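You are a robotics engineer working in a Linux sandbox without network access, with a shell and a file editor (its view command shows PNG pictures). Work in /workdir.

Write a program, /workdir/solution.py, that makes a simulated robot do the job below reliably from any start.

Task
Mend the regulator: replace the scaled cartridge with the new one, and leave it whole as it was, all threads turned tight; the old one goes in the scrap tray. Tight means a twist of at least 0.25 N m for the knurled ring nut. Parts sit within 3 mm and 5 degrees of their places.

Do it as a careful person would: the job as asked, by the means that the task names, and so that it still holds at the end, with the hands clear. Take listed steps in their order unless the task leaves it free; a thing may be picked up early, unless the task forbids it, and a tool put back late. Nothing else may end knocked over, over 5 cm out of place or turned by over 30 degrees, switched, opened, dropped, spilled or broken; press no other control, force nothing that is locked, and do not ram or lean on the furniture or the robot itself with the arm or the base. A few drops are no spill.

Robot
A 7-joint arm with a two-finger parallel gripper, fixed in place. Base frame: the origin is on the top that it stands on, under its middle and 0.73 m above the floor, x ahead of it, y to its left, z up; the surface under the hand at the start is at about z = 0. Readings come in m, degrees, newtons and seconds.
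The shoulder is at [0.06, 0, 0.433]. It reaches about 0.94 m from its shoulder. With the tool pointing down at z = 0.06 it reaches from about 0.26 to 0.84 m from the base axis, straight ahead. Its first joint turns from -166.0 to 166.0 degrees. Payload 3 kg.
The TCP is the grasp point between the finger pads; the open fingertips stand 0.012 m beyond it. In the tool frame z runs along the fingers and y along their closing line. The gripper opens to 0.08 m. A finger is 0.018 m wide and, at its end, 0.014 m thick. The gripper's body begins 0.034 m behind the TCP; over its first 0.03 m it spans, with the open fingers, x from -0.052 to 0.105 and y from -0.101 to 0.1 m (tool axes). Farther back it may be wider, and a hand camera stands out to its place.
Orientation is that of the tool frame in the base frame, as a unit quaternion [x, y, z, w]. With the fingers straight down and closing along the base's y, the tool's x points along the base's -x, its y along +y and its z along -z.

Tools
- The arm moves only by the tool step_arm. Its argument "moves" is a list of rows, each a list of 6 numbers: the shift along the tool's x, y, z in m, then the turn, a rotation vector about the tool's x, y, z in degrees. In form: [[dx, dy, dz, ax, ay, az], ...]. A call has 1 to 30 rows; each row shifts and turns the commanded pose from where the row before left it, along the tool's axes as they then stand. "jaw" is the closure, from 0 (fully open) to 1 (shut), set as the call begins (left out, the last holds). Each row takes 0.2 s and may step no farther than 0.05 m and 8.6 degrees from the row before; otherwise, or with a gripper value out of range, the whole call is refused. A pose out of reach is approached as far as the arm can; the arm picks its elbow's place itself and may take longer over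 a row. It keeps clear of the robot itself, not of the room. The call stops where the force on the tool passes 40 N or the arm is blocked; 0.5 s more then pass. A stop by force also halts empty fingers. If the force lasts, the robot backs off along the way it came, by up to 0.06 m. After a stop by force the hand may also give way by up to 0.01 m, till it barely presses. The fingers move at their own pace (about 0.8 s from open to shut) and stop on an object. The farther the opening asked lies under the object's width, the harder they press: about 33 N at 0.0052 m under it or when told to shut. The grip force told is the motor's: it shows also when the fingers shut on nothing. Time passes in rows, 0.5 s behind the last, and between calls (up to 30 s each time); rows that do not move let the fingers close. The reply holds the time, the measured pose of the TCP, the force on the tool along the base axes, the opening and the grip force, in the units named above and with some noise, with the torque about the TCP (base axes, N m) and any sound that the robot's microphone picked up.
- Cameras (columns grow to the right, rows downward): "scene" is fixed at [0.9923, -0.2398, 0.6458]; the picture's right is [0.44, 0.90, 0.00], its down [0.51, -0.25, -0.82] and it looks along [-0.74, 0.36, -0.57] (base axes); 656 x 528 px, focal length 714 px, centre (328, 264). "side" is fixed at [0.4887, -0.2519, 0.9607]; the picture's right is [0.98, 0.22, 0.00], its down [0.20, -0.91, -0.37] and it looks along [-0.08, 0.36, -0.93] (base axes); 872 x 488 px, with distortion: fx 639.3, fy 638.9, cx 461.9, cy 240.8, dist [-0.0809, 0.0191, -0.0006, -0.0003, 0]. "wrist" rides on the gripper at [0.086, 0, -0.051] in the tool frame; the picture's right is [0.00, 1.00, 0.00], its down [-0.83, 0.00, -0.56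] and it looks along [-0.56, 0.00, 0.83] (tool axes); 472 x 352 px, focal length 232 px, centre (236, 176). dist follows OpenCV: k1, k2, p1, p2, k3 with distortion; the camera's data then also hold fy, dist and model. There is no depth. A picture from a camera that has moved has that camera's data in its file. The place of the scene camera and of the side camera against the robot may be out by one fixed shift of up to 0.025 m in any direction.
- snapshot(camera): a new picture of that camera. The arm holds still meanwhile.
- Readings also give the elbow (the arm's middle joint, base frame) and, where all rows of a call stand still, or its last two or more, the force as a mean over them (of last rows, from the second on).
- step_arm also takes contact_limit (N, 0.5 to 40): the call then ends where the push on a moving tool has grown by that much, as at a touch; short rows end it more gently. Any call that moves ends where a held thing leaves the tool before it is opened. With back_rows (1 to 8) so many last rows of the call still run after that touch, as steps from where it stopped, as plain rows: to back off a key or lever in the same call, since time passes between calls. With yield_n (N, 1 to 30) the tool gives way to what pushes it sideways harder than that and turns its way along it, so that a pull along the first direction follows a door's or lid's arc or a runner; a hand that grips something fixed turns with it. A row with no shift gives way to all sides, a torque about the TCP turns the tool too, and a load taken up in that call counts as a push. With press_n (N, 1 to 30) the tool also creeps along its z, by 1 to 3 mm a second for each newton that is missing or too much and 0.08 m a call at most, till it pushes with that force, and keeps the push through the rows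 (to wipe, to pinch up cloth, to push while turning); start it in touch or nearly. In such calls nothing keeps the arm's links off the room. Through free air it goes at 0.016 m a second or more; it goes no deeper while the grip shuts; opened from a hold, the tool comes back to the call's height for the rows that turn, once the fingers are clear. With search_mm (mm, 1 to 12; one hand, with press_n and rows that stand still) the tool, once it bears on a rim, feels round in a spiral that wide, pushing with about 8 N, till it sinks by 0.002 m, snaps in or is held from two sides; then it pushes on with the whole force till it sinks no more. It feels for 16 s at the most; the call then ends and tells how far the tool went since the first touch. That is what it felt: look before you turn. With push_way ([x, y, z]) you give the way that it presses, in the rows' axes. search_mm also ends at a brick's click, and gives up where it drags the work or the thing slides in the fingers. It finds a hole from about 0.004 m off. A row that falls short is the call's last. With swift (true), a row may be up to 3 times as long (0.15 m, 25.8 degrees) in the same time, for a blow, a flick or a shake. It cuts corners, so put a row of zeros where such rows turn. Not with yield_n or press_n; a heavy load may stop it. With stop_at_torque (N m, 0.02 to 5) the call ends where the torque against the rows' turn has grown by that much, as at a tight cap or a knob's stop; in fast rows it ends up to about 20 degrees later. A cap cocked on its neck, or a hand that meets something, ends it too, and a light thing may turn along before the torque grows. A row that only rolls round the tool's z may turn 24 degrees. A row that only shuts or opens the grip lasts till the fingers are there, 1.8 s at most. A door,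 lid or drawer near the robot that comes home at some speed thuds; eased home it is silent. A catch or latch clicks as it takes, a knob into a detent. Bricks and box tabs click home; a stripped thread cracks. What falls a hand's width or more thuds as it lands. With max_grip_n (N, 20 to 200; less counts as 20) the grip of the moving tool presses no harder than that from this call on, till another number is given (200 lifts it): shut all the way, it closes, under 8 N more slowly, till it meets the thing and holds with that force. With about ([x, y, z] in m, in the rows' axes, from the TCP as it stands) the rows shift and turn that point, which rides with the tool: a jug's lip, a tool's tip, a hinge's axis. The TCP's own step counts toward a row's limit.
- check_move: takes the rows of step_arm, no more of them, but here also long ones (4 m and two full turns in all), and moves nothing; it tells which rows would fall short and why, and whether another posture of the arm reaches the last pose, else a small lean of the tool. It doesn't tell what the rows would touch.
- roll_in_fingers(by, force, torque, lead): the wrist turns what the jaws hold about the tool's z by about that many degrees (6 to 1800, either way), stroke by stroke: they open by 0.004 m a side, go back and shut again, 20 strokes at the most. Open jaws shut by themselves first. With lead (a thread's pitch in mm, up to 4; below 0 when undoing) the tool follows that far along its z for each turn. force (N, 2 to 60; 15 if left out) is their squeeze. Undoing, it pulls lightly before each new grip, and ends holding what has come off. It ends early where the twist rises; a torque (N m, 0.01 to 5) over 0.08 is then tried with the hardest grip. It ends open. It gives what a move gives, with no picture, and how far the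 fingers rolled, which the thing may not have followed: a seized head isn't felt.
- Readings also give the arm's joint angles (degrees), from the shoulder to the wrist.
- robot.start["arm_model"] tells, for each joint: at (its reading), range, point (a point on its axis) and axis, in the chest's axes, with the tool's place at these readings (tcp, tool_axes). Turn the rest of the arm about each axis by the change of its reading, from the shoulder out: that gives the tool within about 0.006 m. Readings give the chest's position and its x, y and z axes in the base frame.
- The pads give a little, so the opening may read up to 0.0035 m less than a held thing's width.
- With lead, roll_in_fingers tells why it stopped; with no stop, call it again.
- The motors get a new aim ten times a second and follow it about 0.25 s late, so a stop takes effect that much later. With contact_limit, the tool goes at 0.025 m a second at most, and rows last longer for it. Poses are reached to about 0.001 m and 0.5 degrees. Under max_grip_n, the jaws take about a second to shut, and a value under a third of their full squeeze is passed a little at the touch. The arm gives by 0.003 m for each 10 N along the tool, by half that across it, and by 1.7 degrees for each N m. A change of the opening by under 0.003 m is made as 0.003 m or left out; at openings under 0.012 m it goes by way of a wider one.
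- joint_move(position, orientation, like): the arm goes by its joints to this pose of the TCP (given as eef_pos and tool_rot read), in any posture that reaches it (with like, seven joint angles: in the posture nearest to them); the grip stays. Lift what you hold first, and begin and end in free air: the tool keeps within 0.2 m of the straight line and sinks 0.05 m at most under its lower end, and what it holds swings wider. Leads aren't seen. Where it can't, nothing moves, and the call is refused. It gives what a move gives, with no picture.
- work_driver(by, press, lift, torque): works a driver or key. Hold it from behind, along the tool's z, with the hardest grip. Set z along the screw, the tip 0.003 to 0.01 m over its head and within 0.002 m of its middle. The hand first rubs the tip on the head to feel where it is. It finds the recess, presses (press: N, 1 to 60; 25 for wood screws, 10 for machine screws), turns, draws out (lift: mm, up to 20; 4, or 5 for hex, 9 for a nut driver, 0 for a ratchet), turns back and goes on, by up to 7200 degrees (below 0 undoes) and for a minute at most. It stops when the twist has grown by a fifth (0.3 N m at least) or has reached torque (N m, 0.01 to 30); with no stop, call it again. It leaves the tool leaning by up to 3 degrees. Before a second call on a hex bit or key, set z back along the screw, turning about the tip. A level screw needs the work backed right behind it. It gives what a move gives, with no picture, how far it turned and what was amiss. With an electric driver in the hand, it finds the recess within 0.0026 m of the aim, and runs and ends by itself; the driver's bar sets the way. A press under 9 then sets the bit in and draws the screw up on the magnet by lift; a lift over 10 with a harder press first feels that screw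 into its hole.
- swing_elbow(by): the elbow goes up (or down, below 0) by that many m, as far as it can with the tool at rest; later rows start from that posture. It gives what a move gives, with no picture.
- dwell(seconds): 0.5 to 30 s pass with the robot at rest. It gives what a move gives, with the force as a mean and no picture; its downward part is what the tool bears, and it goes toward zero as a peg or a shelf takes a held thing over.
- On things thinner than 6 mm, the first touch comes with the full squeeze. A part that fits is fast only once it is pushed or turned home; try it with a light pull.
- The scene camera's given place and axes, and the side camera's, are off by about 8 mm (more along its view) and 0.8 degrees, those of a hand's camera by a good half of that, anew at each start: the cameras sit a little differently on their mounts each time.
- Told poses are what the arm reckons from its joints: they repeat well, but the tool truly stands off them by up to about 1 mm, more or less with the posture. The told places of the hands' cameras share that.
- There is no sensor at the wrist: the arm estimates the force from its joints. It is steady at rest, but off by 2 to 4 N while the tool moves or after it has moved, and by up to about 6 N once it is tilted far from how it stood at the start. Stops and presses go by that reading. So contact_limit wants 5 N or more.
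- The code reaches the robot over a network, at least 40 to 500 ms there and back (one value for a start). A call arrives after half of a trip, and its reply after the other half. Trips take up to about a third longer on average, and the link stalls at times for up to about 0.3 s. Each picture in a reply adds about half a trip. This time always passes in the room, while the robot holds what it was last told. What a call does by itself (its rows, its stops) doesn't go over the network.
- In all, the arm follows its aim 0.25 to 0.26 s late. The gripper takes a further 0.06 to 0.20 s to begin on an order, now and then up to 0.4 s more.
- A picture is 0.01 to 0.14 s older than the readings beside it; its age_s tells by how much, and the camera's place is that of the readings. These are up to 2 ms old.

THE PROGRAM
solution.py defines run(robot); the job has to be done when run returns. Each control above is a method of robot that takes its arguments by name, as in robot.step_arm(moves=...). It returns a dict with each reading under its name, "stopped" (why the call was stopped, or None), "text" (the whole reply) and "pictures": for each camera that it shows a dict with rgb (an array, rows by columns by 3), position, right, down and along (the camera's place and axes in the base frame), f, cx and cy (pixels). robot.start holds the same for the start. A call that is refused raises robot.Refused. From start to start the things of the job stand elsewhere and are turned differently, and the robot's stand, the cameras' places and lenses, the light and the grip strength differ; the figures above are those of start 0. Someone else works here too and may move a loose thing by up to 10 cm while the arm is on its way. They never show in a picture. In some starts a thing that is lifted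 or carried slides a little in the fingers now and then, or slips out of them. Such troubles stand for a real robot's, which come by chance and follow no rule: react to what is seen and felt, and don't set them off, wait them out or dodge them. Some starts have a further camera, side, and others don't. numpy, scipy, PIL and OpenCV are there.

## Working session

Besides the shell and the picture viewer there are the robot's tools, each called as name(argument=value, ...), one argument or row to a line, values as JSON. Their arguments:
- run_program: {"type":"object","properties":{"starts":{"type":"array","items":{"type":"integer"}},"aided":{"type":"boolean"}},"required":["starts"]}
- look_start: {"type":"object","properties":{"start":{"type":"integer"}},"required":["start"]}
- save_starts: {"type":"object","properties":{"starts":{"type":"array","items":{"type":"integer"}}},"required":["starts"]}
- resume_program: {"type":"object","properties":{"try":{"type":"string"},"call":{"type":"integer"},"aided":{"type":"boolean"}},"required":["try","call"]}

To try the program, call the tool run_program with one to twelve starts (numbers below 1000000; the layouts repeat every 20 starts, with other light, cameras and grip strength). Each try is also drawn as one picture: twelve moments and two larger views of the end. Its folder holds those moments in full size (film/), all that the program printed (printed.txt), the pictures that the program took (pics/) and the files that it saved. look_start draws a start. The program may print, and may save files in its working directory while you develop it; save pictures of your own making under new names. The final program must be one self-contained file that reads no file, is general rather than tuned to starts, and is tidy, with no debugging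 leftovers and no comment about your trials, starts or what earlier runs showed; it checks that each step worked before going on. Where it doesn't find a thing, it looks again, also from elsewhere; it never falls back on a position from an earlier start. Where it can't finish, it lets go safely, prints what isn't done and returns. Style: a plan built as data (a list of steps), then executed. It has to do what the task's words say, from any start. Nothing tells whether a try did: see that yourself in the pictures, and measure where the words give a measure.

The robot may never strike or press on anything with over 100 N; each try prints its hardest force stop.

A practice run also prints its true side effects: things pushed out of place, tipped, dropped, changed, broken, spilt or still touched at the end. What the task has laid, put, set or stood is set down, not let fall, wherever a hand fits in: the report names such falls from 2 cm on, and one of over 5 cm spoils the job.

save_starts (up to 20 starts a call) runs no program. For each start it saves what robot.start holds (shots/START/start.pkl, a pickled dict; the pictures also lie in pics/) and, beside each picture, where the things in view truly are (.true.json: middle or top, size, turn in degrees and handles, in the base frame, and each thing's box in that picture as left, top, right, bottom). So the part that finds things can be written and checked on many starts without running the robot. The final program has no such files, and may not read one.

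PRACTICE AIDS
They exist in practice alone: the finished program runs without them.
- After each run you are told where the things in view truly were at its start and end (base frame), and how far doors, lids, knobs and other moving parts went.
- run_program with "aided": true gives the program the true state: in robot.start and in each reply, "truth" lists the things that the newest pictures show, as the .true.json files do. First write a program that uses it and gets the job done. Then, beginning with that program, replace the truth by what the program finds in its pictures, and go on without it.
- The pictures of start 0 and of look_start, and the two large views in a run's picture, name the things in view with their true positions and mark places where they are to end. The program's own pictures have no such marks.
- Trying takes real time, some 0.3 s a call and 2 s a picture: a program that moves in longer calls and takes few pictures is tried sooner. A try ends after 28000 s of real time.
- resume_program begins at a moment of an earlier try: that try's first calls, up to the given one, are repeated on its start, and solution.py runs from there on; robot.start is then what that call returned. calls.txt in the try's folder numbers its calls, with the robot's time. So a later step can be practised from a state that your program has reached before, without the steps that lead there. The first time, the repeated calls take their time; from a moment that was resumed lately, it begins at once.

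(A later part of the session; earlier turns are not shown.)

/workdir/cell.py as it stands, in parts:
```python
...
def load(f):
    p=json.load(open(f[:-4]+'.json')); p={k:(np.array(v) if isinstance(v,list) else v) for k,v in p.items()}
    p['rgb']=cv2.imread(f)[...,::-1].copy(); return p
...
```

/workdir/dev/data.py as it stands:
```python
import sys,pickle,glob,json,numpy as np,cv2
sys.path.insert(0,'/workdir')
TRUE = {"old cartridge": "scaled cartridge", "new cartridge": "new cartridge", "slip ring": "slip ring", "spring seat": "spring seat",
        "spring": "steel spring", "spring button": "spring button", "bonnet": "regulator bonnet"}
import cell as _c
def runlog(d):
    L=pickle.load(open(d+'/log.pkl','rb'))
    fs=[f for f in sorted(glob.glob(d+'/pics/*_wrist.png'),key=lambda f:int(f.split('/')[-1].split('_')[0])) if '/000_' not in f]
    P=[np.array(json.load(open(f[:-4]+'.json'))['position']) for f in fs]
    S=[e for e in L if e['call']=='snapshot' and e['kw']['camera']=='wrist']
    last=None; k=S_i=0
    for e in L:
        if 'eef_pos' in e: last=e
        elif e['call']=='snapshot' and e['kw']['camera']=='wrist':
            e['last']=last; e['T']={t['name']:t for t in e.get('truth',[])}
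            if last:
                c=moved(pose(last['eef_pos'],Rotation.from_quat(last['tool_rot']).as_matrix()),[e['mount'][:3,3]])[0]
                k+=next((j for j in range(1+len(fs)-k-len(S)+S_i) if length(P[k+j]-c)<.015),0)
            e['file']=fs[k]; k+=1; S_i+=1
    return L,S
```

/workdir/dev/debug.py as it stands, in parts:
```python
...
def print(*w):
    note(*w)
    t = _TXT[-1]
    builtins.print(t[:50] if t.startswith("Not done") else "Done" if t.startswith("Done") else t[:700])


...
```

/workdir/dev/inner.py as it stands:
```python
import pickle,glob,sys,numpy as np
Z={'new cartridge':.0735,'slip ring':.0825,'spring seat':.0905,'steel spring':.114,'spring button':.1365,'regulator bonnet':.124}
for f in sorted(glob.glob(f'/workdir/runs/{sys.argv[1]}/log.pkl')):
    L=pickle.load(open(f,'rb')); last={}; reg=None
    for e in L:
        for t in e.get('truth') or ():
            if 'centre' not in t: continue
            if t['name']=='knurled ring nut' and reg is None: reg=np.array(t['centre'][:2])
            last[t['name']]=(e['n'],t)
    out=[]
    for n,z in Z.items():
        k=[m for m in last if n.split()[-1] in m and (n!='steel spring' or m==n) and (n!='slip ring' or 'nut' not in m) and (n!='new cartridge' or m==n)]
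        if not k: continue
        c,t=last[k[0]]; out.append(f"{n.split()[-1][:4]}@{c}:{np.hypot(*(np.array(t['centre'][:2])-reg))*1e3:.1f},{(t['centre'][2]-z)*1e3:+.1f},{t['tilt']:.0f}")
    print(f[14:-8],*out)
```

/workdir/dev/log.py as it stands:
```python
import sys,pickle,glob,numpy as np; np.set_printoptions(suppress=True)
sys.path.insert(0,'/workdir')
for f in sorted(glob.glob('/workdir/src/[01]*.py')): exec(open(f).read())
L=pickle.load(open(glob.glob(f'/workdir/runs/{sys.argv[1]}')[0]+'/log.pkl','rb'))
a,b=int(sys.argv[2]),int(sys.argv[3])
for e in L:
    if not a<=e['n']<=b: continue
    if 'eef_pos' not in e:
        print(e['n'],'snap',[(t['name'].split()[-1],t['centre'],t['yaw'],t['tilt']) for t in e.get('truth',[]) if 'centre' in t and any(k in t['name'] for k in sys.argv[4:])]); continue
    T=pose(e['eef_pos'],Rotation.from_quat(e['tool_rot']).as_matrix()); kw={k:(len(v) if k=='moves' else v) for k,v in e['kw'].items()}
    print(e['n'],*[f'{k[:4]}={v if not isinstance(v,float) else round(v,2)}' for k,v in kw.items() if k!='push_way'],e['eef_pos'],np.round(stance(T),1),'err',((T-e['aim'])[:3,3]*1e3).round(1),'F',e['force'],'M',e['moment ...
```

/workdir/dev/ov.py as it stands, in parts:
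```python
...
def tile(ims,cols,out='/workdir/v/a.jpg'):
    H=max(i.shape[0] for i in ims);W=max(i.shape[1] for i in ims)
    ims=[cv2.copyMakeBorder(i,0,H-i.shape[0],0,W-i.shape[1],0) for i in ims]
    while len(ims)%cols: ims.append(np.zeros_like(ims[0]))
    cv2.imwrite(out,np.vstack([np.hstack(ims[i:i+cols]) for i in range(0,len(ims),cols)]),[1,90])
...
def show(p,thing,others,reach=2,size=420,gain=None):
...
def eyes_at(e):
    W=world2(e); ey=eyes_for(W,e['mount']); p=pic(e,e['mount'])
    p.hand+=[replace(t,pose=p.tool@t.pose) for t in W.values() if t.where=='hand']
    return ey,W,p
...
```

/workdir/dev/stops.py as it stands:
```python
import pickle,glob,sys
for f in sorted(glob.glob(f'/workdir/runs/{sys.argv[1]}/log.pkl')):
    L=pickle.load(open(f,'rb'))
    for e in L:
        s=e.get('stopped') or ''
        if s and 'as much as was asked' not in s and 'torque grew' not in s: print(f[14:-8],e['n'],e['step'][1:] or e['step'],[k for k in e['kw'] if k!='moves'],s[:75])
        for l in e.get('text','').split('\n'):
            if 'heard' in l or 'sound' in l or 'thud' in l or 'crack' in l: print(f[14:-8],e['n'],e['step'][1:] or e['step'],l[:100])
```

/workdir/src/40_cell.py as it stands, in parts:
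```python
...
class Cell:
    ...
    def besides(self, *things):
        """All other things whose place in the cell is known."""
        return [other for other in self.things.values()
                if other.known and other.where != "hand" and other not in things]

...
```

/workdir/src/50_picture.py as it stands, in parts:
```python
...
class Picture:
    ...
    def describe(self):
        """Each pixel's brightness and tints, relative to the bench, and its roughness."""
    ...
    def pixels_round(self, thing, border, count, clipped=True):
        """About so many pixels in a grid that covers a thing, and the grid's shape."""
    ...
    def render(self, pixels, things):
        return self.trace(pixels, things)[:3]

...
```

run_program(
  starts=[200,201,202,203,204,205,206,207,208,209],
  aided=true,
)

```text
start 200: the program ran to its end; ended at 691 s after 357 calls; force stops 0; side effects: none; picture: runs/052_start200/film.png
truly, at the start (base frame, m): new cartridge middle [0.608, 0.185, 0.039], turned -19.0 degrees; regulator bonnet middle [0.5, 0.055, 0.124], turned 0.0 degrees; knurled ring nut middle [0.5, 0.055, 0.08], turned 0.0 degrees; scrap top [0.237, 0.132, 0.004], turned 16.0 degrees; regulator leaflet middle [0.255, 0.358, 0.133], turned 2.0 degrees
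truly, at the end (base frame, m): new cartridge middle [0.5, 0.055, 0.074], turned -28.0 degrees; regulator bonnet middle [0.5, 0.055, 0.124], turned 0.0 degrees; knurled ring nut middle [0.5, 0.055, 0.08], turned 98.0 degrees; scaled cartridge middle [0.253, 0.137, 0.043], turned 0.0 degrees; scrap top [0.237, 0.132, 0.004], turned 16.0 degrees; regulator leaflet middle [0.255, 0.358, 0.133], turned 2.0 degrees
Done
   twists 0.09@-1 0.75@-22 0.85@-43 searches 0

start 201: the program ran to its end; ended at 651 s after 352 calls; force stops 0; side effects: none; picture: runs/052_start201/film.png
truly, at the start (base frame, m): new cartridge middle [0.278, 0.519, 0.039], turned 166.0 degrees; regulator bonnet middle [0.244, 0.393, 0.124], turned 45.0 degrees; knurled ring nut middle [0.244, 0.393, 0.08], turned 45.0 degrees; scrap top [0.043, 0.361, 0.004], turned 78.0 degrees; scrap tray middle [0.043, 0.361, 0.015], turned 78.0 degrees; regulator leaflet middle [-0.053, 0.57, 0.133], turned 42.0 degrees
truly, at the end (base frame, m): new cartridge middle [0.244, 0.392, 0.074], turned -149.0 degrees; regulator bonnet middle [0.244, 0.392, 0.124], turned 45.0 degrees; knurled ring nut middle [0.244, 0.393, 0.08], turned 154.0 degrees; scaled cartridge middle [0.043, 0.361, 0.043], turned 45.0 degrees; scrap top [0.043, 0.361, 0.004], turned 78.0 degrees; scrap tray middle [0.043, 0.361, 0.015], turned 78.0 degrees; regulator leaflet middle [-0.053, 0.57, 0.133], turned 42.0 degrees
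      263 slide 2.0 spring button
Done
   twists 0.08@-1 0.48@-22 0.71@-43 searches 0

start 202: the program ran to its end; ended at 660 s after 346 calls; force stops 0; side effects: none; picture: runs/052_start202/film.png
truly, at the start (base frame, m): new cartridge middle [0.694, 0.114, 0.039], turned -136.0 degrees; regulator bonnet middle [0.5, 0.055, 0.124], turned 0.0 degrees; knurled ring nut middle [0.5, 0.055, 0.08], turned 0.0 degrees; scrap top [0.484, 0.27, 0.004], turned -98.0 degrees; scrap tray middle [0.484, 0.27, 0.015], turned -98.0 degrees
truly, at the end (base frame, m): new cartridge middle [0.501, 0.055, 0.074], turned -136.0 degrees; regulator bonnet middle [0.501, 0.055, 0.124], turned 0.0 degrees; knurled ring nut middle [0.5, 0.055, 0.08], turned 94.0 degrees; scaled cartridge middle [0.483, 0.271, 0.043], turned 60.0 degrees; scrap top [0.484, 0.27, 0.004], turned -98.0 degrees; scrap tray middle [0.484, 0.27, 0.015], turned -98.0 degrees
Done
   twists 0.23@-1 0.89@-22 0.72@-43 searches 0

start 203: the program ran to its end; ended at 665 s after 365 calls; force stops 0; side effects: none; picture: runs/052_start203/film.png
truly, at the start (base frame, m): new cartridge middle [0.536, 0.277, 0.039], turned 12.0 degrees; regulator bonnet middle [0.45, 0.105, 0.124], turned 0.0 degrees; knurled ring nut middle [0.45, 0.105, 0.08], turned 0.0 degrees; scrap top [0.363, 0.232, 0.004], turned -10.0 degrees
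truly, at the end (base frame, m): new cartridge middle [0.45, 0.105, 0.073], turned 12.0 degrees; regulator bonnet middle [0.45, 0.105, 0.124], turned 0.0 degrees; knurled ring nut middle [0.45, 0.105, 0.08], turned 102.0 degrees; scaled cartridge middle [0.361, 0.232, 0.043], turned 0.0 degrees; scrap top [0.363, 0.232, 0.004], turned -10.0 degrees
   138 ('spring seat', 'bench') something has been moved
    155 found bench spring button [0.9  1.38 1.  ] [550, -15, 1] tilt 0 off (0.6, 0)
Done
   twists 0.14@-1 1.01@-22 0.95@-43 searches 0

start 204: the program ran to its end; ended at 843 s after 396 calls; force stops 0; side effects: none; picture: runs/052_start204/film.png
truly, at the start (base frame, m): new cartridge middle [0.592, -0.182, 0.039], turned -180.0 degrees; regulator bonnet middle [0.392, -0.173, 0.124], turned -45.0 degrees; knurled ring nut middle [0.392, -0.173, 0.08], turned -45.0 degrees; scrap top [0.284, 0.075, 0.004], turned -63.0 degrees; regulator leaflet middle [0.403, 0.271, 0.133], turned -39.0 degrees; scrap tray middle [0.284, 0.075, 0.015], turned -63.0 degrees
truly, at the end (base frame, m): new cartridge middle [0.392, -0.173, 0.074], turned 135.0 degrees; regulator bonnet middle [0.393, -0.174, 0.124], turned -86.0 degrees; knurled ring nut middle [0.392, -0.173, 0.08], turned 16.0 degrees; scaled cartridge middle [0.286, 0.074, 0.043], turned -45.0 degrees; scrap top [0.284, 0.075, 0.004], turned -63.0 degrees; regulator leaflet middle [0.403, 0.271, 0.133], turned -39.0 degrees; scrap tray middle [0.284, 0.075, 0.015], turned -63.0 degrees
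   134 ('spring seat', 'bench') the part slipped out of the fingers
    149 found regulator spring seat [0.81 0.52 0.78] [393, -173, 82] tilt 0 off (0.6, 0)
   294 ('bonnet', 'regulator') the part slipped out of the fingers
    309 found bench bonnet [0.85 1.73 1.  ] [300, -259, 0] tilt 0 off (1.0, 0)
Done
   twists 0.26@-1 0.44@-22 0.91@-43 searches 0

start 205: the program ran to its end; ended at 771 s after 389 calls; force stops 1, the hardest at 40 N; side effects: none; picture: runs/052_start205/film.png
truly, at the start (base frame, m): new cartridge middle [0.346, 0.082, 0.039], turned 27.0 degrees; regulator bonnet middle [0.205, 0.25, 0.124], turned -90.0 degrees; knurled ring nut middle [0.205, 0.25, 0.08], turned -90.0 degrees; scrap top [0.265, 0.519, 0.004], turned -65.0 degrees; regulator leaflet middle [0.509, 0.41, 0.133], turned -91.0 degrees
truly, at the end (base frame, m): new cartridge middle [0.205, 0.25, 0.073], turned 71.0 degrees; regulator bonnet middle [0.205, 0.251, 0.124], turned -90.0 degrees; knurled ring nut middle [0.205, 0.25, 0.08], turned -17.0 degrees; scaled cartridge middle [0.265, 0.521, 0.043], turned -90.0 degrees; scrap top [0.265, 0.519, 0.004], turned -65.0 degrees; regulator leaflet middle [0.509, 0.41, 0.133], turned -91.0 degrees
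      140 locate False spring seat [ 0.69 -1.5   0.75] [205, 249, 83] tilt 0 off (1.3, 0)
      149 slide 1.0 spring seat
   166 ('slip ring', 'bench') something has been moved
   POSTURE 173 [ 66.   0. -16. 155.  17.  53.  15.] [ 50.   0.   0. 155.  18.  53.  15.]
    187 found bench spring seat [0.89 1.51 1.  ] [6, 410, 1] tilt 0 off (1.6, 0)
Done
   twists 0.21@-1 0.98@-22 1.00@-43 searches 0

start 206: the program ran to its end; ended at 749 s after 378 calls; force stops 0; side effects: none; picture: runs/052_start206/film.png
truly, at the start (base frame, m): new cartridge middle [0.344, 0.482, 0.039], turned -136.0 degrees; regulator bonnet middle [0.244, 0.463, 0.124], turned 45.0 degrees; knurled ring nut middle [0.244, 0.463, 0.08], turned 45.0 degrees; scrap top [0.036, 0.332, 0.004], turned 69.0 degrees; regulator leaflet middle [-0.185, 0.475, 0.133], turned 50.0 degrees; scrap tray middle [0.036, 0.332, 0.015], turned 69.0 degrees
truly, at the end (base frame, m): new cartridge middle [0.244, 0.464, 0.073], turned -91.0 degrees; regulator bonnet middle [0.244, 0.463, 0.124], turned 44.0 degrees; knurled ring nut middle [0.244, 0.463, 0.08], turned 142.0 degrees; scaled cartridge middle [0.042, 0.348, 0.043], turned 45.0 degrees; scrap top [0.036, 0.332, 0.004], turned 69.0 degrees; regulator leaflet middle [-0.185, 0.475, 0.133], turned 50.0 degrees; scrap tray middle [0.036, 0.332, 0.015], turned 69.0 degrees
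   256 ('spring button', 'regulator') the fingers did not get round the spring button
    276 found bench spring button [0.95 2.3  1.  ] [81, 525, 0] tilt 0 off (0.5, 0)
Done
   twists 0.25@-1 0.69@-22 1.12@-43 searches 0

start 207: the program ran to its end; ended at 689 s after 347 calls; force stops 0; side effects: none; picture: runs/052_start207/film.png
truly, at the start (base frame, m): new cartridge middle [0.568, 0.224, 0.039], turned -115.0 degrees; regulator bonnet middle [0.5, 0.055, 0.124], turned 0.0 degrees; knurled ring nut middle [0.5, 0.055, 0.08], turned 0.0 degrees; scrap top [0.331, 0.199, 0.004], turned -6.0 degrees; scrap tray middle [0.331, 0.199, 0.015], turned -6.0 degrees; regulator leaflet middle [0.212, 0.385, 0.133], turned 2.0 degrees
truly, at the end (base frame, m): new cartridge middle [0.5, 0.055, 0.074], turned -115.0 degrees; regulator bonnet middle [0.5, 0.055, 0.124], turned 0.0 degrees; knurled ring nut middle [0.5, 0.055, 0.08], turned 93.0 degrees; scaled cartridge middle [0.346, 0.197, 0.043], turned 0.0 degrees; scrap top [0.331, 0.199, 0.004], turned -6.0 degrees; scrap tray middle [0.331, 0.199, 0.015], turned -6.0 degrees; regulator leaflet middle [0.212, 0.385, 0.133], turned 2.0 degrees
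      104 slide 2.5 spring button
Done
   twists 0.23@-1 0.77@-22 0.71@-43 searches 0

start 208: the program ran to its end; ended at 624 s after 343 calls; force stops 0; side effects: none; picture: runs/052_start208/film.png
truly, at the start (base frame, m): new cartridge middle [0.504, -0.335, 0.039], turned -171.0 degrees; regulator bonnet middle [0.357, -0.209, 0.124], turned -45.0 degrees; knurled ring nut middle [0.357, -0.209, 0.08], turned -45.0 degrees; scrap top [0.257, 0.01, 0.004], turned -37.0 degrees; regulator leaflet middle [0.471, 0.183, 0.133], turned -42.0 degrees; scrap tray middle [0.257, 0.01, 0.015], turned -37.0 degrees
truly, at the end (base frame, m): new cartridge middle [0.357, -0.209, 0.073], turned 144.0 degrees; regulator bonnet middle [0.357, -0.208, 0.124], turned -45.0 degrees; knurled ring nut middle [0.357, -0.209, 0.08], turned 53.0 degrees; scaled cartridge middle [0.27, 0.0, 0.043], turned -45.0 degrees; scrap top [0.257, 0.01, 0.004], turned -37.0 degrees; regulator leaflet middle [0.471, 0.183, 0.133], turned -42.0 degrees; scrap tray middle [0.257, 0.01, 0.015], turned -37.0 degrees
      128 locate False spring seat [ 0.81 -0.91  0.77] [355, -208, 82] tilt 0 off (2.2, 0)
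Done
   twists 0.23@-1 0.91@-22 0.96@-43 searches 0

start 209: the program ran to its end; ended at 748 s after 344 calls; force stops 0; side effects: none; picture: runs/052_start209/film.png
truly, at the start (base frame, m): new cartridge middle [0.532, 0.129, 0.039], turned 138.0 degrees; regulator bonnet middle [0.5, 0.205, 0.124], turned 0.0 degrees; knurled ring nut middle [0.5, 0.205, 0.08], turned 0.0 degrees; scrap top [0.363, 0.348, 0.004], turned -13.0 degrees; regulator leaflet middle [0.178, 0.538, 0.133], turned -2.0 degrees; scrap tray middle [0.363, 0.348, 0.015], turned -13.0 degrees
truly, at the end (base frame, m): new cartridge middle [0.5, 0.205, 0.074], turned 138.0 degrees; regulator bonnet middle [0.5, 0.204, 0.124], turned 0.0 degrees; knurled ring nut middle [0.5, 0.205, 0.08], turned 107.0 degrees; scaled cartridge middle [0.36, 0.349, 0.043], turned 0.0 degrees; scrap top [0.363, 0.348, 0.004], turned -13.0 degrees; regulator leaflet middle [0.178, 0.538, 0.133], turned -2.0 degrees; scrap tray middle [0.363, 0.348, 0.015], turned -13.0 degrees
      129 locate False spring seat [ 0.79 -0.72  0.76] [500, 205, 82] tilt 0 off (0.5, 0)
Done
   twists 0.15@-1 0.58@-22 0.41@-43 searches 0
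```

```bash
cd /workdir; export OMP_NUM_THREADS=1; python3 dev/stops.py '052_*' | cut -c1-220 | head -40; python3 dev/inner.py '052_*' | cut -c1-200; python3 dev/log.py 052_start206 246 258 | sed -E 's/posi=.*like=\[[^]]*\]/JM/; s/orie=\[[^]]*\]//' | cut -c1-260
```

```text
052_start204 134 ('spring seat', 'bench') ['contact_limit'] stopped in row 6: the held thing left the tool; the commanded pose is now t
052_start204 294 ('bonnet', 'regulator') ['contact_limit'] stopped in row 16: the held thing left the tool; the commanded pose is now 
052_start205 101 ('bonnet', 'bench') ['contact_limit'] stopped in row 21: the force on the tool passed its limit at 40 N (the read
052_start200 cart@357:0.0,+0.5,0 ring@290:1.0,+0.5,0 seat@290:0.0,+0.5,0 spri@290:1.0,+0.0,0 butt@290:0.0,+0.5,0 bonn@357:0.0,+0.0,0
052_start201 cart@352:1.0,+0.5,0 ring@286:1.4,+0.5,0 seat@286:1.0,+0.5,0 spri@286:2.2,+0.0,0 butt@271:2.2,+0.5,0 bonn@352:1.0,+0.0,0
052_start202 cart@346:1.0,+0.5,0 ring@279:1.0,+0.5,0 seat@279:1.0,+0.5,0 spri@279:1.0,+0.0,0 butt@264:1.0,+0.5,0 bonn@346:1.0,+0.0,0
052_start203 cart@365:0.0,-0.5,0 ring@299:0.0,+0.5,0 seat@299:1.0,+0.5,0 spri@299:0.0,+0.0,0 butt@299:1.0,+0.5,0 bonn@365:0.0,+0.0,0
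052_start204 cart@396:0.0,+0.5,0 ring@329:0.0,+0.5,0 seat@329:1.0,+0.5,0 spri@329:1.0,+0.0,0 butt@324:0.0,+0.5,0 bonn@396:1.4,+0.0,0
052_start205 cart@389:0.0,-0.5,0 ring@312:0.0,+0.5,0 seat@312:1.4,+0.5,0 spri@312:0.0,+0.0,0 butt@307:0.0,+0.5,0 bonn@389:1.0,+0.0,0
052_start206 cart@378:1.0,-0.5,0 ring@313:1.0,+0.5,0 seat@313:0.0,+0.5,0 spri@313:0.0,+0.0,0 butt@313:0.0,+0.5,0 bonn@378:0.0,+0.0,0
052_start207 cart@347:0.0,+0.5,0 ring@280:0.0,+0.5,0 seat@280:1.0,+0.5,0 spri@280:1.0,+0.0,0 butt@280:1.0,+0.5,0 bonn@347:0.0,+0.0,0
052_start208 cart@343:0.0,-0.5,0 ring@278:0.0,+0.5,0 seat@278:0.0,+0.5,0 spri@278:0.0,+0.0,0 butt@278:1.0,+0.5,0 bonn@343:1.0,+0.0,0
052_start209 cart@344:0.0,+0.5,0 ring@279:0.0,+0.5,0 seat@279:1.0,+0.5,0 spri@279:1.0,+0.0,0 butt@279:1.0,+0.5,0 bonn@344:1.0,+0.0,0
246 move=1 [0.2439, 0.4629, 0.1679] [-105.2   -0.3] err [ 0.3  0.5 -0.2] F [-1.3, -0.7, -1.0] M -0.07 0.0251 
247 move=12 cont=8 [0.2439, 0.4627, 0.1178] [-105.2   -0.3] err [0.3 0.3 4.7] F [-1.7, 0.0, 0.7] M -0.08 0.0251 stopped in row 12: the force on the tool changed b
248 move=1 jaw=0.46 [0.2438, 0.4627, 0.1177] [-105.2   -0.3] err [ 0.2  0.3 -0.1] F [-1.7, -0.2, 0.2] M -0.08 0.0429 
249 move=4 [0.2438, 0.4626, 0.1727] [-105.2   -0.2] err [ 0.2  0.2 -0.1] F [-1.4, -0.8, -0.9] M -0.17 0.0429 
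250 snap []
251 JM  [0.1444, 0.5335, 0.1453] [-14.9  -0.1] err [-99.2  71.1 -27.5] F [-1.3, -1.4, -0.8] M -0.01 0.0429 
252 move=2 [0.1447, 0.534, 0.1051] [-14.9  -0.1] err [ 0.1  0.3 -0.4] F [-2.1, 0.0, -0.7] M -0.09 0.0429 
253 snap []
254 move=2 [0.145, 0.5345, 0.0643] [-14.9  -0.1] err [ 0.4  0.3 -0.2] F [-0.7, -0.8, -0.4] M -0.12 0.0429 
255 move=10 cont=8 [0.1448, 0.5344, 0.0192] [-14.9  -0.1] err [ 0.2  0.2 -0.3] F [-2.1, -0.1, -0.6] M -0.04 0.0429 
256 move=1 jaw=1.0 [0.1447, 0.5344, 0.0193] [-14.9  -0.1] err [ 0.1  0.2 -0.2] F [-2.1, -0.1, -0.6] M -0.04 0.0 
257 move=1 jaw=0.75 [0.1447, 0.5344, 0.0193] [-14.9  -0.1] err [ 0.1  0.2 -0.2] F [-2.0, -0.1, -0.6] M -0.04 0.0201 
258 move=11 cont=16 [0.1443, 0.5342, 0.0694] [-14.9  -0.1] err [-0.3 -0.  -0.1] F [-1.0, 0.0, -0.2] M -0.15 0.0201 
```

```bash
cd /workdir; cat dev/log.py; cat dev/ov.py; grep -n -E "^ +2[3-7][0-9] " runs/052_start206/log.txt | cut -c1-200
```

```text
import sys,pickle,glob,numpy as np; np.set_printoptions(suppress=True)
sys.path.insert(0,'/workdir')
for f in sorted(glob.glob('/workdir/src/[01]*.py')): exec(open(f).read())
L=pickle.load(open(glob.glob(f'/workdir/runs/{sys.argv[1]}')[0]+'/log.pkl','rb'))
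a,b=int(sys.argv[2]),int(sys.argv[3])
for e in L:
    if not a<=e['n']<=b: continue
    if 'eef_pos' not in e:
        print(e['n'],'snap',[(t['name'].split()[-1],t['centre'],t['yaw'],t['tilt']) for t in e.get('truth',[]) if 'centre' in t and any(k in t['name'] for k in sys.argv[4:])]); continue
    T=pose(e['eef_pos'],Rotation.from_quat(e['tool_rot']).as_matrix()); kw={k:(len(v) if k=='moves' else v) for k,v in e['kw'].items()}
    print(e['n'],*[f'{k[:4]}={v if not isinstance(v,float) else round(v,2)}' for k,v in kw.items() if k!='push_way'],e['eef_pos'],np.round(stance(T),1),'err',((T-e['aim'])[:3,3]*1e3).round(1),'F',e['force'],'M',e['moment'][2],e['opening'],(e['stopped'] or '')[:50],*[l[:80] for l in e['text'].split('\n') if 'sound' in l or 'heard' in l])
# overlay helper
import sys; sys.path.insert(0,'/workdir')
import glob,json
for f in sorted(glob.glob('/workdir/src/*.py')): exec(compile(open(f).read(),f,'exec'))
import cell
E0=np.load('/workdir/v/e0.npy')
def camT(p,e=E0):
    return pose(p['position'],Rotation.from_matrix(np.array([p['right'],p['down'],p['along']]).T).as_matrix())@nudge(e)
def overlay(f,bodies,crop,sc=4,e=E0,gain=1.5):
    p=cell.load(f); C=camT(p,e); x0,y0,x1,y1=crop
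    uv=grid(np.arange(y0*sc,y1*sc),np.arange(x0*sc,x1*sc))[:,::-1]; uv=(uv+.5)/sc
    d=np.c_[(uv-[p['cx'],p['cy']])/p['f'],np.ones(len(uv))]@C[:3,:3].T
    best=np.full(len(d),np.inf); lab=np.zeros(len(d),int); k=0
    for sh,T in bodies:
        I=inverse(T); o=moved(I,C[None,:3,3])[0]; dd=d@I[:3,:3].T
        for s in sh:
            k+=1; t=s.hit(o,dd); m=t<best; best[m]=t[m]; lab[m]=k
    lab=lab.reshape((y1-y0)*sc,-1)
    im=cv2.resize(np.clip(p['rgb'][y0:y1,x0:x1,::-1]*gain,0,255).astype(np.uint8),None,fx=sc,fy=sc,interpolation=cv2.INTER_CUBIC)
    ed=np.zeros(lab.shape,bool); ed[1:]|=lab[1:]!=lab[:-1]; ed[:,1:]|=lab[:,1:]!=lab[:,:-1]
    yy,xx=np.mgrid[:lab.shape[0],:lab.shape[1]]; ed&=((yy//3+xx//3)%2==0)
    im[ed]=(255,255,0); return im
def tile(ims,cols,out='/workdir/v/a.jpg'):
    H=max(i.shape[0] for i in ims);W=max(i.shape[1] for i in ims)
    ims=[cv2.copyMakeBorder(i,0,H-i.shape[0],0,W-i.shape[1],0) for i in ims]
    while len(ims)%cols: ims.append(np.zeros_like(ims[0]))
    cv2.imwrite(out,np.vstack([np.hstack(ims[i:i+cols]) for i in range(0,len(ims),cols)]),[1,90])
exec(open('/workdir/dev/data.py').read())
np.set_printoptions(suppress=True,linewidth=200)
WRIST_CAMERA = pose((0.086, 0, -0.051), np.array([[0, 1, 0], [-0.826, 0, -0.564], [-0.564, 0, 0.826]]).T); WRIST_CAMERA[:3,:3]=Rotation.from_matrix(WRIST_CAMERA[:3,:3]).as_matrix()
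def mkpic(data,l,mount=WRIST_CAMERA):
    return Picture(data,pose(l['eef_pos'],(camera_pose(data)@inverse(WRIST_CAMERA))[:3,:3]),l['opening'],mount)
def pic(e,mount=WRIST_CAMERA): return mkpic(cell.load(e['file']),e['last'],mount)
def leaf_pose(t): return pose(np.array(t['centre'])*(1,1,0))@turned('z',t['yaw'])@pose((.101,-.0775,0))
def show(p,thing,others,reach=2,size=420,gain=None):
    px,nr,_,a,b=p.outline(thing,others); _,_,off=p.edges(thing,others,reach)
    c=p.project(moved(thing.pose,thing.corners)); 
    if len(px): c=px
    lo=np.maximum(c.min(0)-8,0).astype(int); hi=np.minimum(c.max(0)+8,p.size).astype(int)
    if (hi-lo).min()<4: return np.zeros((10,10,3),np.uint8)
    im=p.rgb[lo[1]:hi[1],lo[0]:hi[0],::-1]; sc=size/max(hi-lo); im=im*(gain or 230/np.percentile(im,98))
    im=cv2.resize(np.clip(im,0,255).astype(np.uint8),None,fx=sc,fy=sc,interpolation=cv2.INTER_CUBIC)
    for q,n,o in zip(px,nr,off):
        P=lambda x:tuple(np.round(((x-lo+.5)*sc-.5)*16).astype(int))
        if np.isfinite(o): cv2.line(im,P(q),P(q+n*o),(255,0,255),1,8,4)
        cv2.circle(im,P(q),10,(255,255,0) if np.isfinite(o) else (0,0,255),-1,8,4)
    return im
def world(e,G):
    """things of a logged snapshot, from truth where seen"""
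    W={}; G0=e['things']['regulator'][0]; dG=pose((G-G0)[:3,3]*(1,1,0)); l=e['last']; tool=pose(l['eef_pos'],Rotation.from_quat(l['tool_rot']).as_matrix())
    for n,(T,where) in e['things'].items():
        T=tool@T if where=='hand' else T; t=e['T'].get(TRUE.get(n)); 
        if t and t['tilt']<3: T=dG@pose(np.array(t['centre'])-(0,0,PARTS[n].height/2))@turned('z',t['yaw']) if where=='hand' else dG@pose((*t['centre'][:2],T[2,3]))@turned('z',t['yaw'])
        elif t: continue
        elif n!='stand': T=dG@T
        if n=='leaflet' and 'truth' in e and 'OLD' in e: T=T@pose((.101,-.0775,0))
        W[n]=Thing(n,T,where,STAND if n=='stand' else None)
        if n=='bonnet' and 'knurled ring nut' in e['T']: W[n].shape=bonnet_shape(round((e['T']['knurled ring nut']['foot_top_z'][0]-T[2,3])*1e3))
    W['regulator'].pose=G
    return W
def observations(name,pat='02[12]*',near=.2,skip=1):
    M=pickle.load(open('/workdir/v/mounts.pkl','rb')); obs=[]
    for d in M:
        L,S=runlog(d)
        for e in S:
            if e['step'][0]=='survey' and name in PARTS and name!='new cartridge': continue
            W=world(e,M[d][1])
            if name not in W or (name in TRUE and TRUE[name] not in e['T']): continue
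            c=np.array(json.load(open(e['file'][:-4]+'.json'))['position'])
            if length(c-W[name].place)<near: obs.append((e,M[d][0],W))
    return obs[::skip]
def eyes_for(W,mount):
    c=Cell.__new__(Cell); c.things=W; ey=Eyes.__new__(Eyes); ey.cell=c; ey.mount=mount; return ey
def world2(e):
    """things as the program believed them at a logged snapshot"""
    W={}
    for n,(T,where,known) in e['things'].items():
        W[n]=Thing(n,T.copy(),where,shape_at(n,where) if n in PARTS else None,known)
    return W
def eyes_at(e):
    W=world2(e); ey=eyes_for(W,e['mount']); p=pic(e,e['mount'])
    p.hand+=[replace(t,pose=p.tool@t.pose) for t in W.values() if t.where=='hand']
    return ey,W,p
class _Robot:
    Refused=Exception
def job_at(d,n=None):
    """a Job in the believed state at the end of a run, or at the first snapshot after call n"""
    L,S=runlog(d); e=S[-1] if n is None else [x for x in S if x['n']>=n][0]
    r=_Robot(); r.start=pickle.load(open('/workdir/shots/%d/start.pkl'%(int(d.split('start')[1])%20),'rb'))
    j=Job(r); j.arm.note(e['last']); j.arm.aim=j.arm.tool; j.cell.things=world2(e); j.eyes.mount=e['mount']
    return j,L,S,e
75:    230 down spring seat regulator [ 0.2  0.6 -0.4] 
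76:      233 locate True spring seat [0.68 1.02 0.78] [244, 463, 82] tilt 0 off (0.6, 0)
78:    233 grip spring [-105.   -0.] 0.043  -> regulator [0.244 0.463 0.094] tilt 0 cpu 0.9
79:      236 locate True spring [0.77 1.59 1.  ] [230, 618, 0] tilt 0 off (1.3, 0)
80:      242 slide 0.0 spring
81:      245 slide 0.0 spring
82:    247 down spring regulator [ 0.3  0.3 -0.3] 
83:      250 locate True spring [0.93 2.01 1.  ] [244, 464, 94] tilt 0 off (0.8, 0)
85:    250 grip spring button [-15.  -0.] 0.044  -> regulator [0.244 0.463 0.128] tilt 0 cpu 0.8
86:      253 locate True spring button [0.95 2.22 1.  ] [145, 534, 0] tilt 0 off (0.9, 0)
87:   256 ('spring button', 'regulator') the fingers did not get round the spring button
88:      265 search 2 True spring button [0.66 2.08 1.  ] [81, 525, 1] tilt 0 off (0.8, 0) cpu 6
89:      276 search 3 True spring button [0.95 2.3  1.  ] [81, 525, 1] tilt 0 off (0.6, 0) cpu 10
90:    276 found bench spring button [0.95 2.3  1.  ] [81, 525, 0] tilt 0 off (0.5, 0)
91:      279 locate True spring [0.65 1.93 1.  ] [244, 465, 94] tilt 0 off (0.9, 0)
92:    279 grip spring button [120.  -0.] 0.044  -> regulator [0.244 0.464 0.128] tilt 0 cpu 0.7
```

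```bash
cd /workdir; export OMP_NUM_THREADS=1; python3 dev/log.py 052_start205 96 106 bonnet nut | sed -E 's/posi=.*like=\[[^]]*\]/JM/; s/orie=\[[^]]*\]//' | cut -c1-300; python3 - <<'EOF'
import pickle
L=pickle.load(open('/workdir/runs/052_start205/log.pkl','rb'))
print([e['text'][:700] for e in L if e['n']==101][0])
EOF
python3 dev/stops.py '03[23]_*' | grep -v "left the tool" | cut -c1-200
```

```text
96 snap [('bonnet', [0.205, 0.25, 0.229], -90.0, 0), ('nut', [0.205, 0.25, 0.185], 1.0, 0)]
97 JM  [0.325, 0.2686, 0.2325] [60.  15.1] err [120.5  19.9 -14.1] F [-0.5, -0.3, -0.9] M -0.14 0.0367 
98 move=3 [0.3249, 0.2683, 0.1524] [59.9 15. ] err [ 0.1 -0.3 -0. ] F [0.5, -0.2, -0.7] M 0.07 0.0367 
99 snap [('bonnet', [0.326, 0.269, 0.135], -90.0, 0), ('nut', [0.325, 0.269, 0.092], 1.0, 0)]
100 move=1 [0.3248, 0.2682, 0.1526] [60.  15.1] err [ 0.  -0.4  0.2] F [0.5, 0.1, -1.0] M 0.06 0.0367 
101 move=21 cont=8 [0.3247, 0.2687, 0.0546] [60.  15.1] err [-0.1  0.1  5.2] F [0.6, 0.8, 1.2] M 0.08 0.0368 stopped in row 21: the force on the tool passed it
102 move=1 jaw=0.31 [0.3247, 0.2686, 0.0544] [60.  15.1] err [ 0.  -0.1 -0.2] F [0.4, 0.4, 1.5] M 0.1 0.0548 
103 move=4 [0.3247, 0.2693, 0.1094] [60.  15.1] err [ 0.   0.6 -0.2] F [0.6, 0.6, -1.0] M -0.09 0.0548 
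104 snap [('bonnet', [0.325, 0.27, 0.037], -90.0, 0), ('nut', [0.325, 0.269, 0.017], 1.0, 0)]
105 JM  [0.2046, 0.2487, 0.205] [60.  14.9] err [-120.1  -20.    95.4] F [0.2, 0.1, -0.8] M -0.17 0.0548 
106 move=1 jaw=0.45 [0.2048, 0.2488, 0.2049] [60.  14.9] err [ 0.1 -0.4  0. ] F [0.4, 0.1, -0.7] M -0.19 0.0438 
time_s: 287.3
eef_pos: [0.3247, 0.2687, 0.0546]
tool_rot: [-0.496, 0.859, -0.065, -0.114]
force: [0.6, 0.8, 1.2]
moment: [-0.17, 0.03, 0.08]
opening: 0.0368
grasp_force: 38.5
joint angles: [46.2, 32.5, -0.9, 144.0, -10.2, 18.4, -4.5]
elbow: [0.2269, 0.172, 0.6549]
joints allow a turn about the tool's z of: [180.0, -240.0]
chest position: [0.0001, 0.0001, 0.4329]
chest axes: [[1.0, 0.0, 0.0], [0.0, 1.0, 0.0], [0.0, 0.0, 1.0]]
stops so far: 1, the hardest at 40 N
stopped in row 21: the force on the tool passed its limit at 40 N (the readings are from after the stop); the commanded pose is now the measured one
032_start122 175 ('old cartridge', 'tray') ['contact_limit'] stopped in row 11: the arm was blocked (forearm on something outside); the 
032_start122 176 ('old cartridge', 'tray') ['contact_limit'] stopped in row 4: the arm was blocked (forearm on something outside); the c
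032_start122 177 ('old cartridge', 'tray') ['contact_limit'] stopped in row 4: the arm was blocked (forearm on something outside); the c
032_start122 178 ('old cartridge', 'tray') ['contact_limit'] stopped in row 4: the arm was blocked (forearm on something outside); the c
032_start122 179 ('old cartridge', 'tray') ['contact_limit'] stopped in row 4: the arm was blocked (forearm on something outside); the c
032_start18 264 ('spring button', 'regulator') ['press_n', 'search_mm', 'push_way'] stopped in row 2: the force on the tool passed its limit at 40 N (the readi
033_start129 262 ('spring button', 'regulator') ['contact_limit'] stopped in row 12: the force on the tool passed its limit at 40 N (the read
```

```bash
cd /workdir; export OMP_NUM_THREADS=1; cat > /tmp/a.py <<'EOF'
exec(open('/workdir/dev/ov.py').read())
ims=[]
for d,n in (('052_start205',140),('052_start208',128),('052_start209',129)):
    L,S=runlog('/workdir/runs/'+d) if 0 else runlog(glob.glob('/workdir/runs/'+d)[0])
    e=[x for x in S if x['n']==n][0]
    ey,W,p=eyes_at(e); t=W['spring seat']
    known=ey.cell.besides(t)
    ims.append(show(p,t,known,size=400))
    px,shape=p.pixels_round(t,0,700); dep,own,col=p.render(px,[t]+known+p.hand); on=own==0
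    f=p.describe(); q=np.rint(px[on]).astype(int); F=f[q[:,1],q[:,0]]
    print(d,np.percentile(F,[10,50,90],axis=0).round(2)); print(p.odds[q[:,1],q[:,0]].mean(0).round(1))
tile(ims,3)
EOF
python3 /tmp/a.py
```

```text
052_start205 [[-2.    0.35 -1.14 -2.55]
 [-1.35  0.41 -0.89 -2.05]
 [-1.03  0.49 -0.35 -1.44]]
[-2.2 -0.8 -2.3 -0.9  0.5 -2.1 -2.1 -1.5 -2.3 -1.8  1.7  0.7]
052_start208 [[-2.28  0.32 -1.22 -2.26]
 [-1.48  0.4  -0.84 -1.91]
 [-1.1   0.57 -0.15 -1.34]]
[-2.7 -0.7 -2.7 -1.4 -0.2 -2.6 -2.4 -1.8 -2.8 -2.2  0.2  0.2]
052_start209 [[-1.77  0.27 -1.21 -2.54]
 [-1.02  0.37 -0.96 -2.2 ]
 [-0.72  0.47 -0.18 -1.27]]
[-2.1 -0.9 -2.1 -1.2  0.7 -1.9 -2.  -1.5 -2.1 -1.8  1.3  0.8]
```

View /workdir/v/a.jpg

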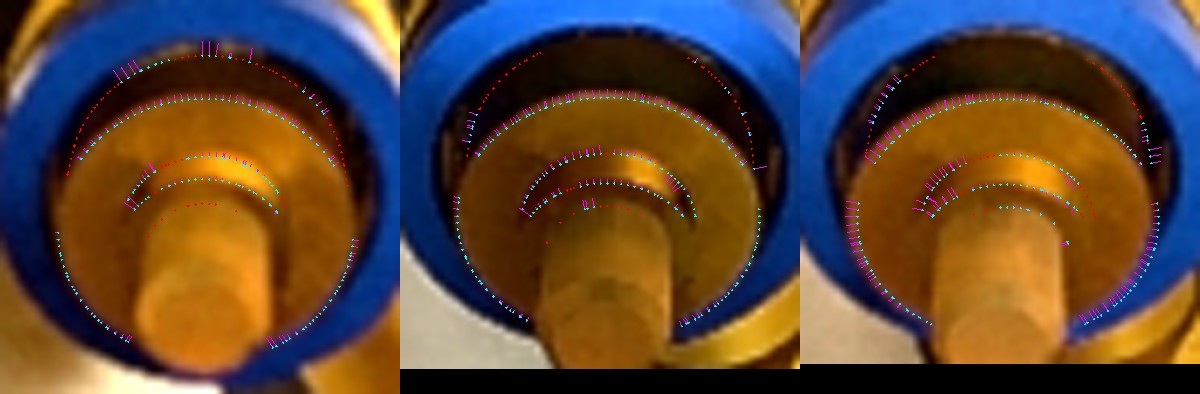

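```bash
cd /workdir; export OMP_NUM_THREADS=1; cat dev/bench_locate.py; cat dev/bench_search.py; time python3 dev/bench_locate.py '052_start20[0-9]' 2>&1 | tail -20 | cut -c1-200
```

```text
exec(open('/workdir/dev/ov.py').read())
import re,collections
rs=np.random.RandomState(0); R=collections.defaultdict(list)
_fit=fit; LAST={}
def fit(*a,**k):
    r=_fit(*a,**k); LAST['s']=r.mean(); return r
for d in sorted(glob.glob('/workdir/runs/'+sys.argv[1])):
    try: L,S=runlog(d); txt=open(d+'/log.txt').read()
    except Exception: continue
    S={e['n']:e for e in S}
    for n,name in re.findall(r'(\d+) locate \w+ ([a-z ]+) \[',txt):
        if name not in PARTS: continue
        ey,W,p=eyes_at(S[int(n)]); t=W[name]
        if t.where not in('bench','regulator'): continue
        P=t.place.copy()
        if t.where=='bench': t.pose=pose(np.r_[rs.uniform(-.004,.004,2),0])@t.pose; ok=ey.locate(t,p)
        else: ey.align(p); P=t.place.copy(); ok=ey.locate(t,p,0)
        err=length(t.place-P)*1e3; R[name,t.where].append((err,LAST['s']))
        if not ok or err>2: print(d[-11:],n,name,t.where,ok,round(err,1),round(LAST['s'],2))
for k,v in sorted(R.items()):
    v=np.array(v); print(k,len(v),'err',np.percentile(v[:,0],[50,90]).round(2),'share',np.percentile(v[:,1],[0,10,50]).round(2))
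exec(open('/workdir/dev/ov.py').read())
import re,time
def off(thing,t):
    top=max(s.high for s in SHAPES[thing.name])+.0008; a,b=tilt(thing.pose),t['tilt']
    if PARTS[thing.name].reversible: a,b=min(a,180-a),min(b,180-b)
    return round(1e3*float(length(moved(thing.pose,[top/2*UP])[0]-t['centre'])),1),round(abs(a-b))
_l=likeness; LOG=[]
def likeness(ev,g,share,*a):
    gain,seen,whole=match(ev,g)[:,0]; r=_l(ev,g,share,*a); LOG.append((round(float(r)*1e3,1),round(float(share.mean()),2),len(share),round(float(gain/max(seen,1e-9)),2),round(float(tilt(g.pose))),(g.place*1e3).round().tolist())); return r
only=[int(x) for x in sys.argv[2:]]
for d in sorted(glob.glob('/workdir/runs/'+sys.argv[1])):
    L,S=runlog(d); txt=open(d+'/log.txt').read()
    for n,k,name in re.findall(r'(\d+) search ([3]) \w+ ([a-z ]+) \[',txt):
        if name not in PARTS or only and int(n) not in only: continue
        es=[e for e in S if e['n']<=int(n)][-int(k):]
        ey,W,p=eyes_at(es[-1]); ps=[eyes_at(e)[2] for e in es]; t=W[name]; LOG.clear(); t0=time.time()
        ok=ey.search(t,ps,t.middle); T=es[-1]['T'].get(TRUE[name])
        o=off(t,T) if T else None
        if only or not ok or not o or o[0]>2.5 or o[1]>5: print(d[-11:],n,name,ok,o,'true tilt',T and T['tilt'],round(time.time()-t0))
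        else: print('.',end='',flush=True)
        if only: print(*sorted(LOG,reverse=True)[:12],sep='\n')
52_start205 140 spring seat regulator False 0.0 0.68
52_start205 266 spring bench True 2.3 0.56
52_start206 165 slip ring bench True 4.1 0.88
52_start208 128 spring seat regulator False 0.0 0.81
52_start209 129 spring seat regulator False 0.0 0.78
('bonnet', 'bench') 21 err [0.55 1.24] share [0.72 0.78 0.88]
('bonnet', 'regulator') 20 err [0.44 0.78] share [0.83 0.85 0.9 ]
('new cartridge', 'bench') 10 err [0.56 0.94] share [0.83 0.85 0.91]
('new cartridge', 'regulator') 10 err [0.56 0.87] share [0.65 0.76 0.94]
('old cartridge', 'regulator') 10 err [0.51 0.77] share [0.64 0.72 0.84]
('slip ring', 'bench') 20 err [0.53 0.82] share [0.8  0.83 0.86]
('slip ring', 'regulator') 20 err [0.4  0.74] share [0.66 0.73 0.81]
('spring', 'bench') 20 err [0.57 1.38] share [0.53 0.56 0.72]
('spring', 'regulator') 21 err [0.52 0.89] share [0.64 0.68 0.75]
('spring button', 'bench') 21 err [0.44 0.99] share [0.7  0.85 0.96]
('spring button', 'regulator') 21 err [0.42 0.71] share [0.85 0.86 0.94]
('spring seat', 'bench') 20 err [0.52 0.89] share [0.8  0.86 0.94]
('spring seat', 'regulator') 21 err [0.35 0.78] share [0.68 0.75 0.83]
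real	1m32.853s
user	1m29.052s
sys	0m0.561s
```

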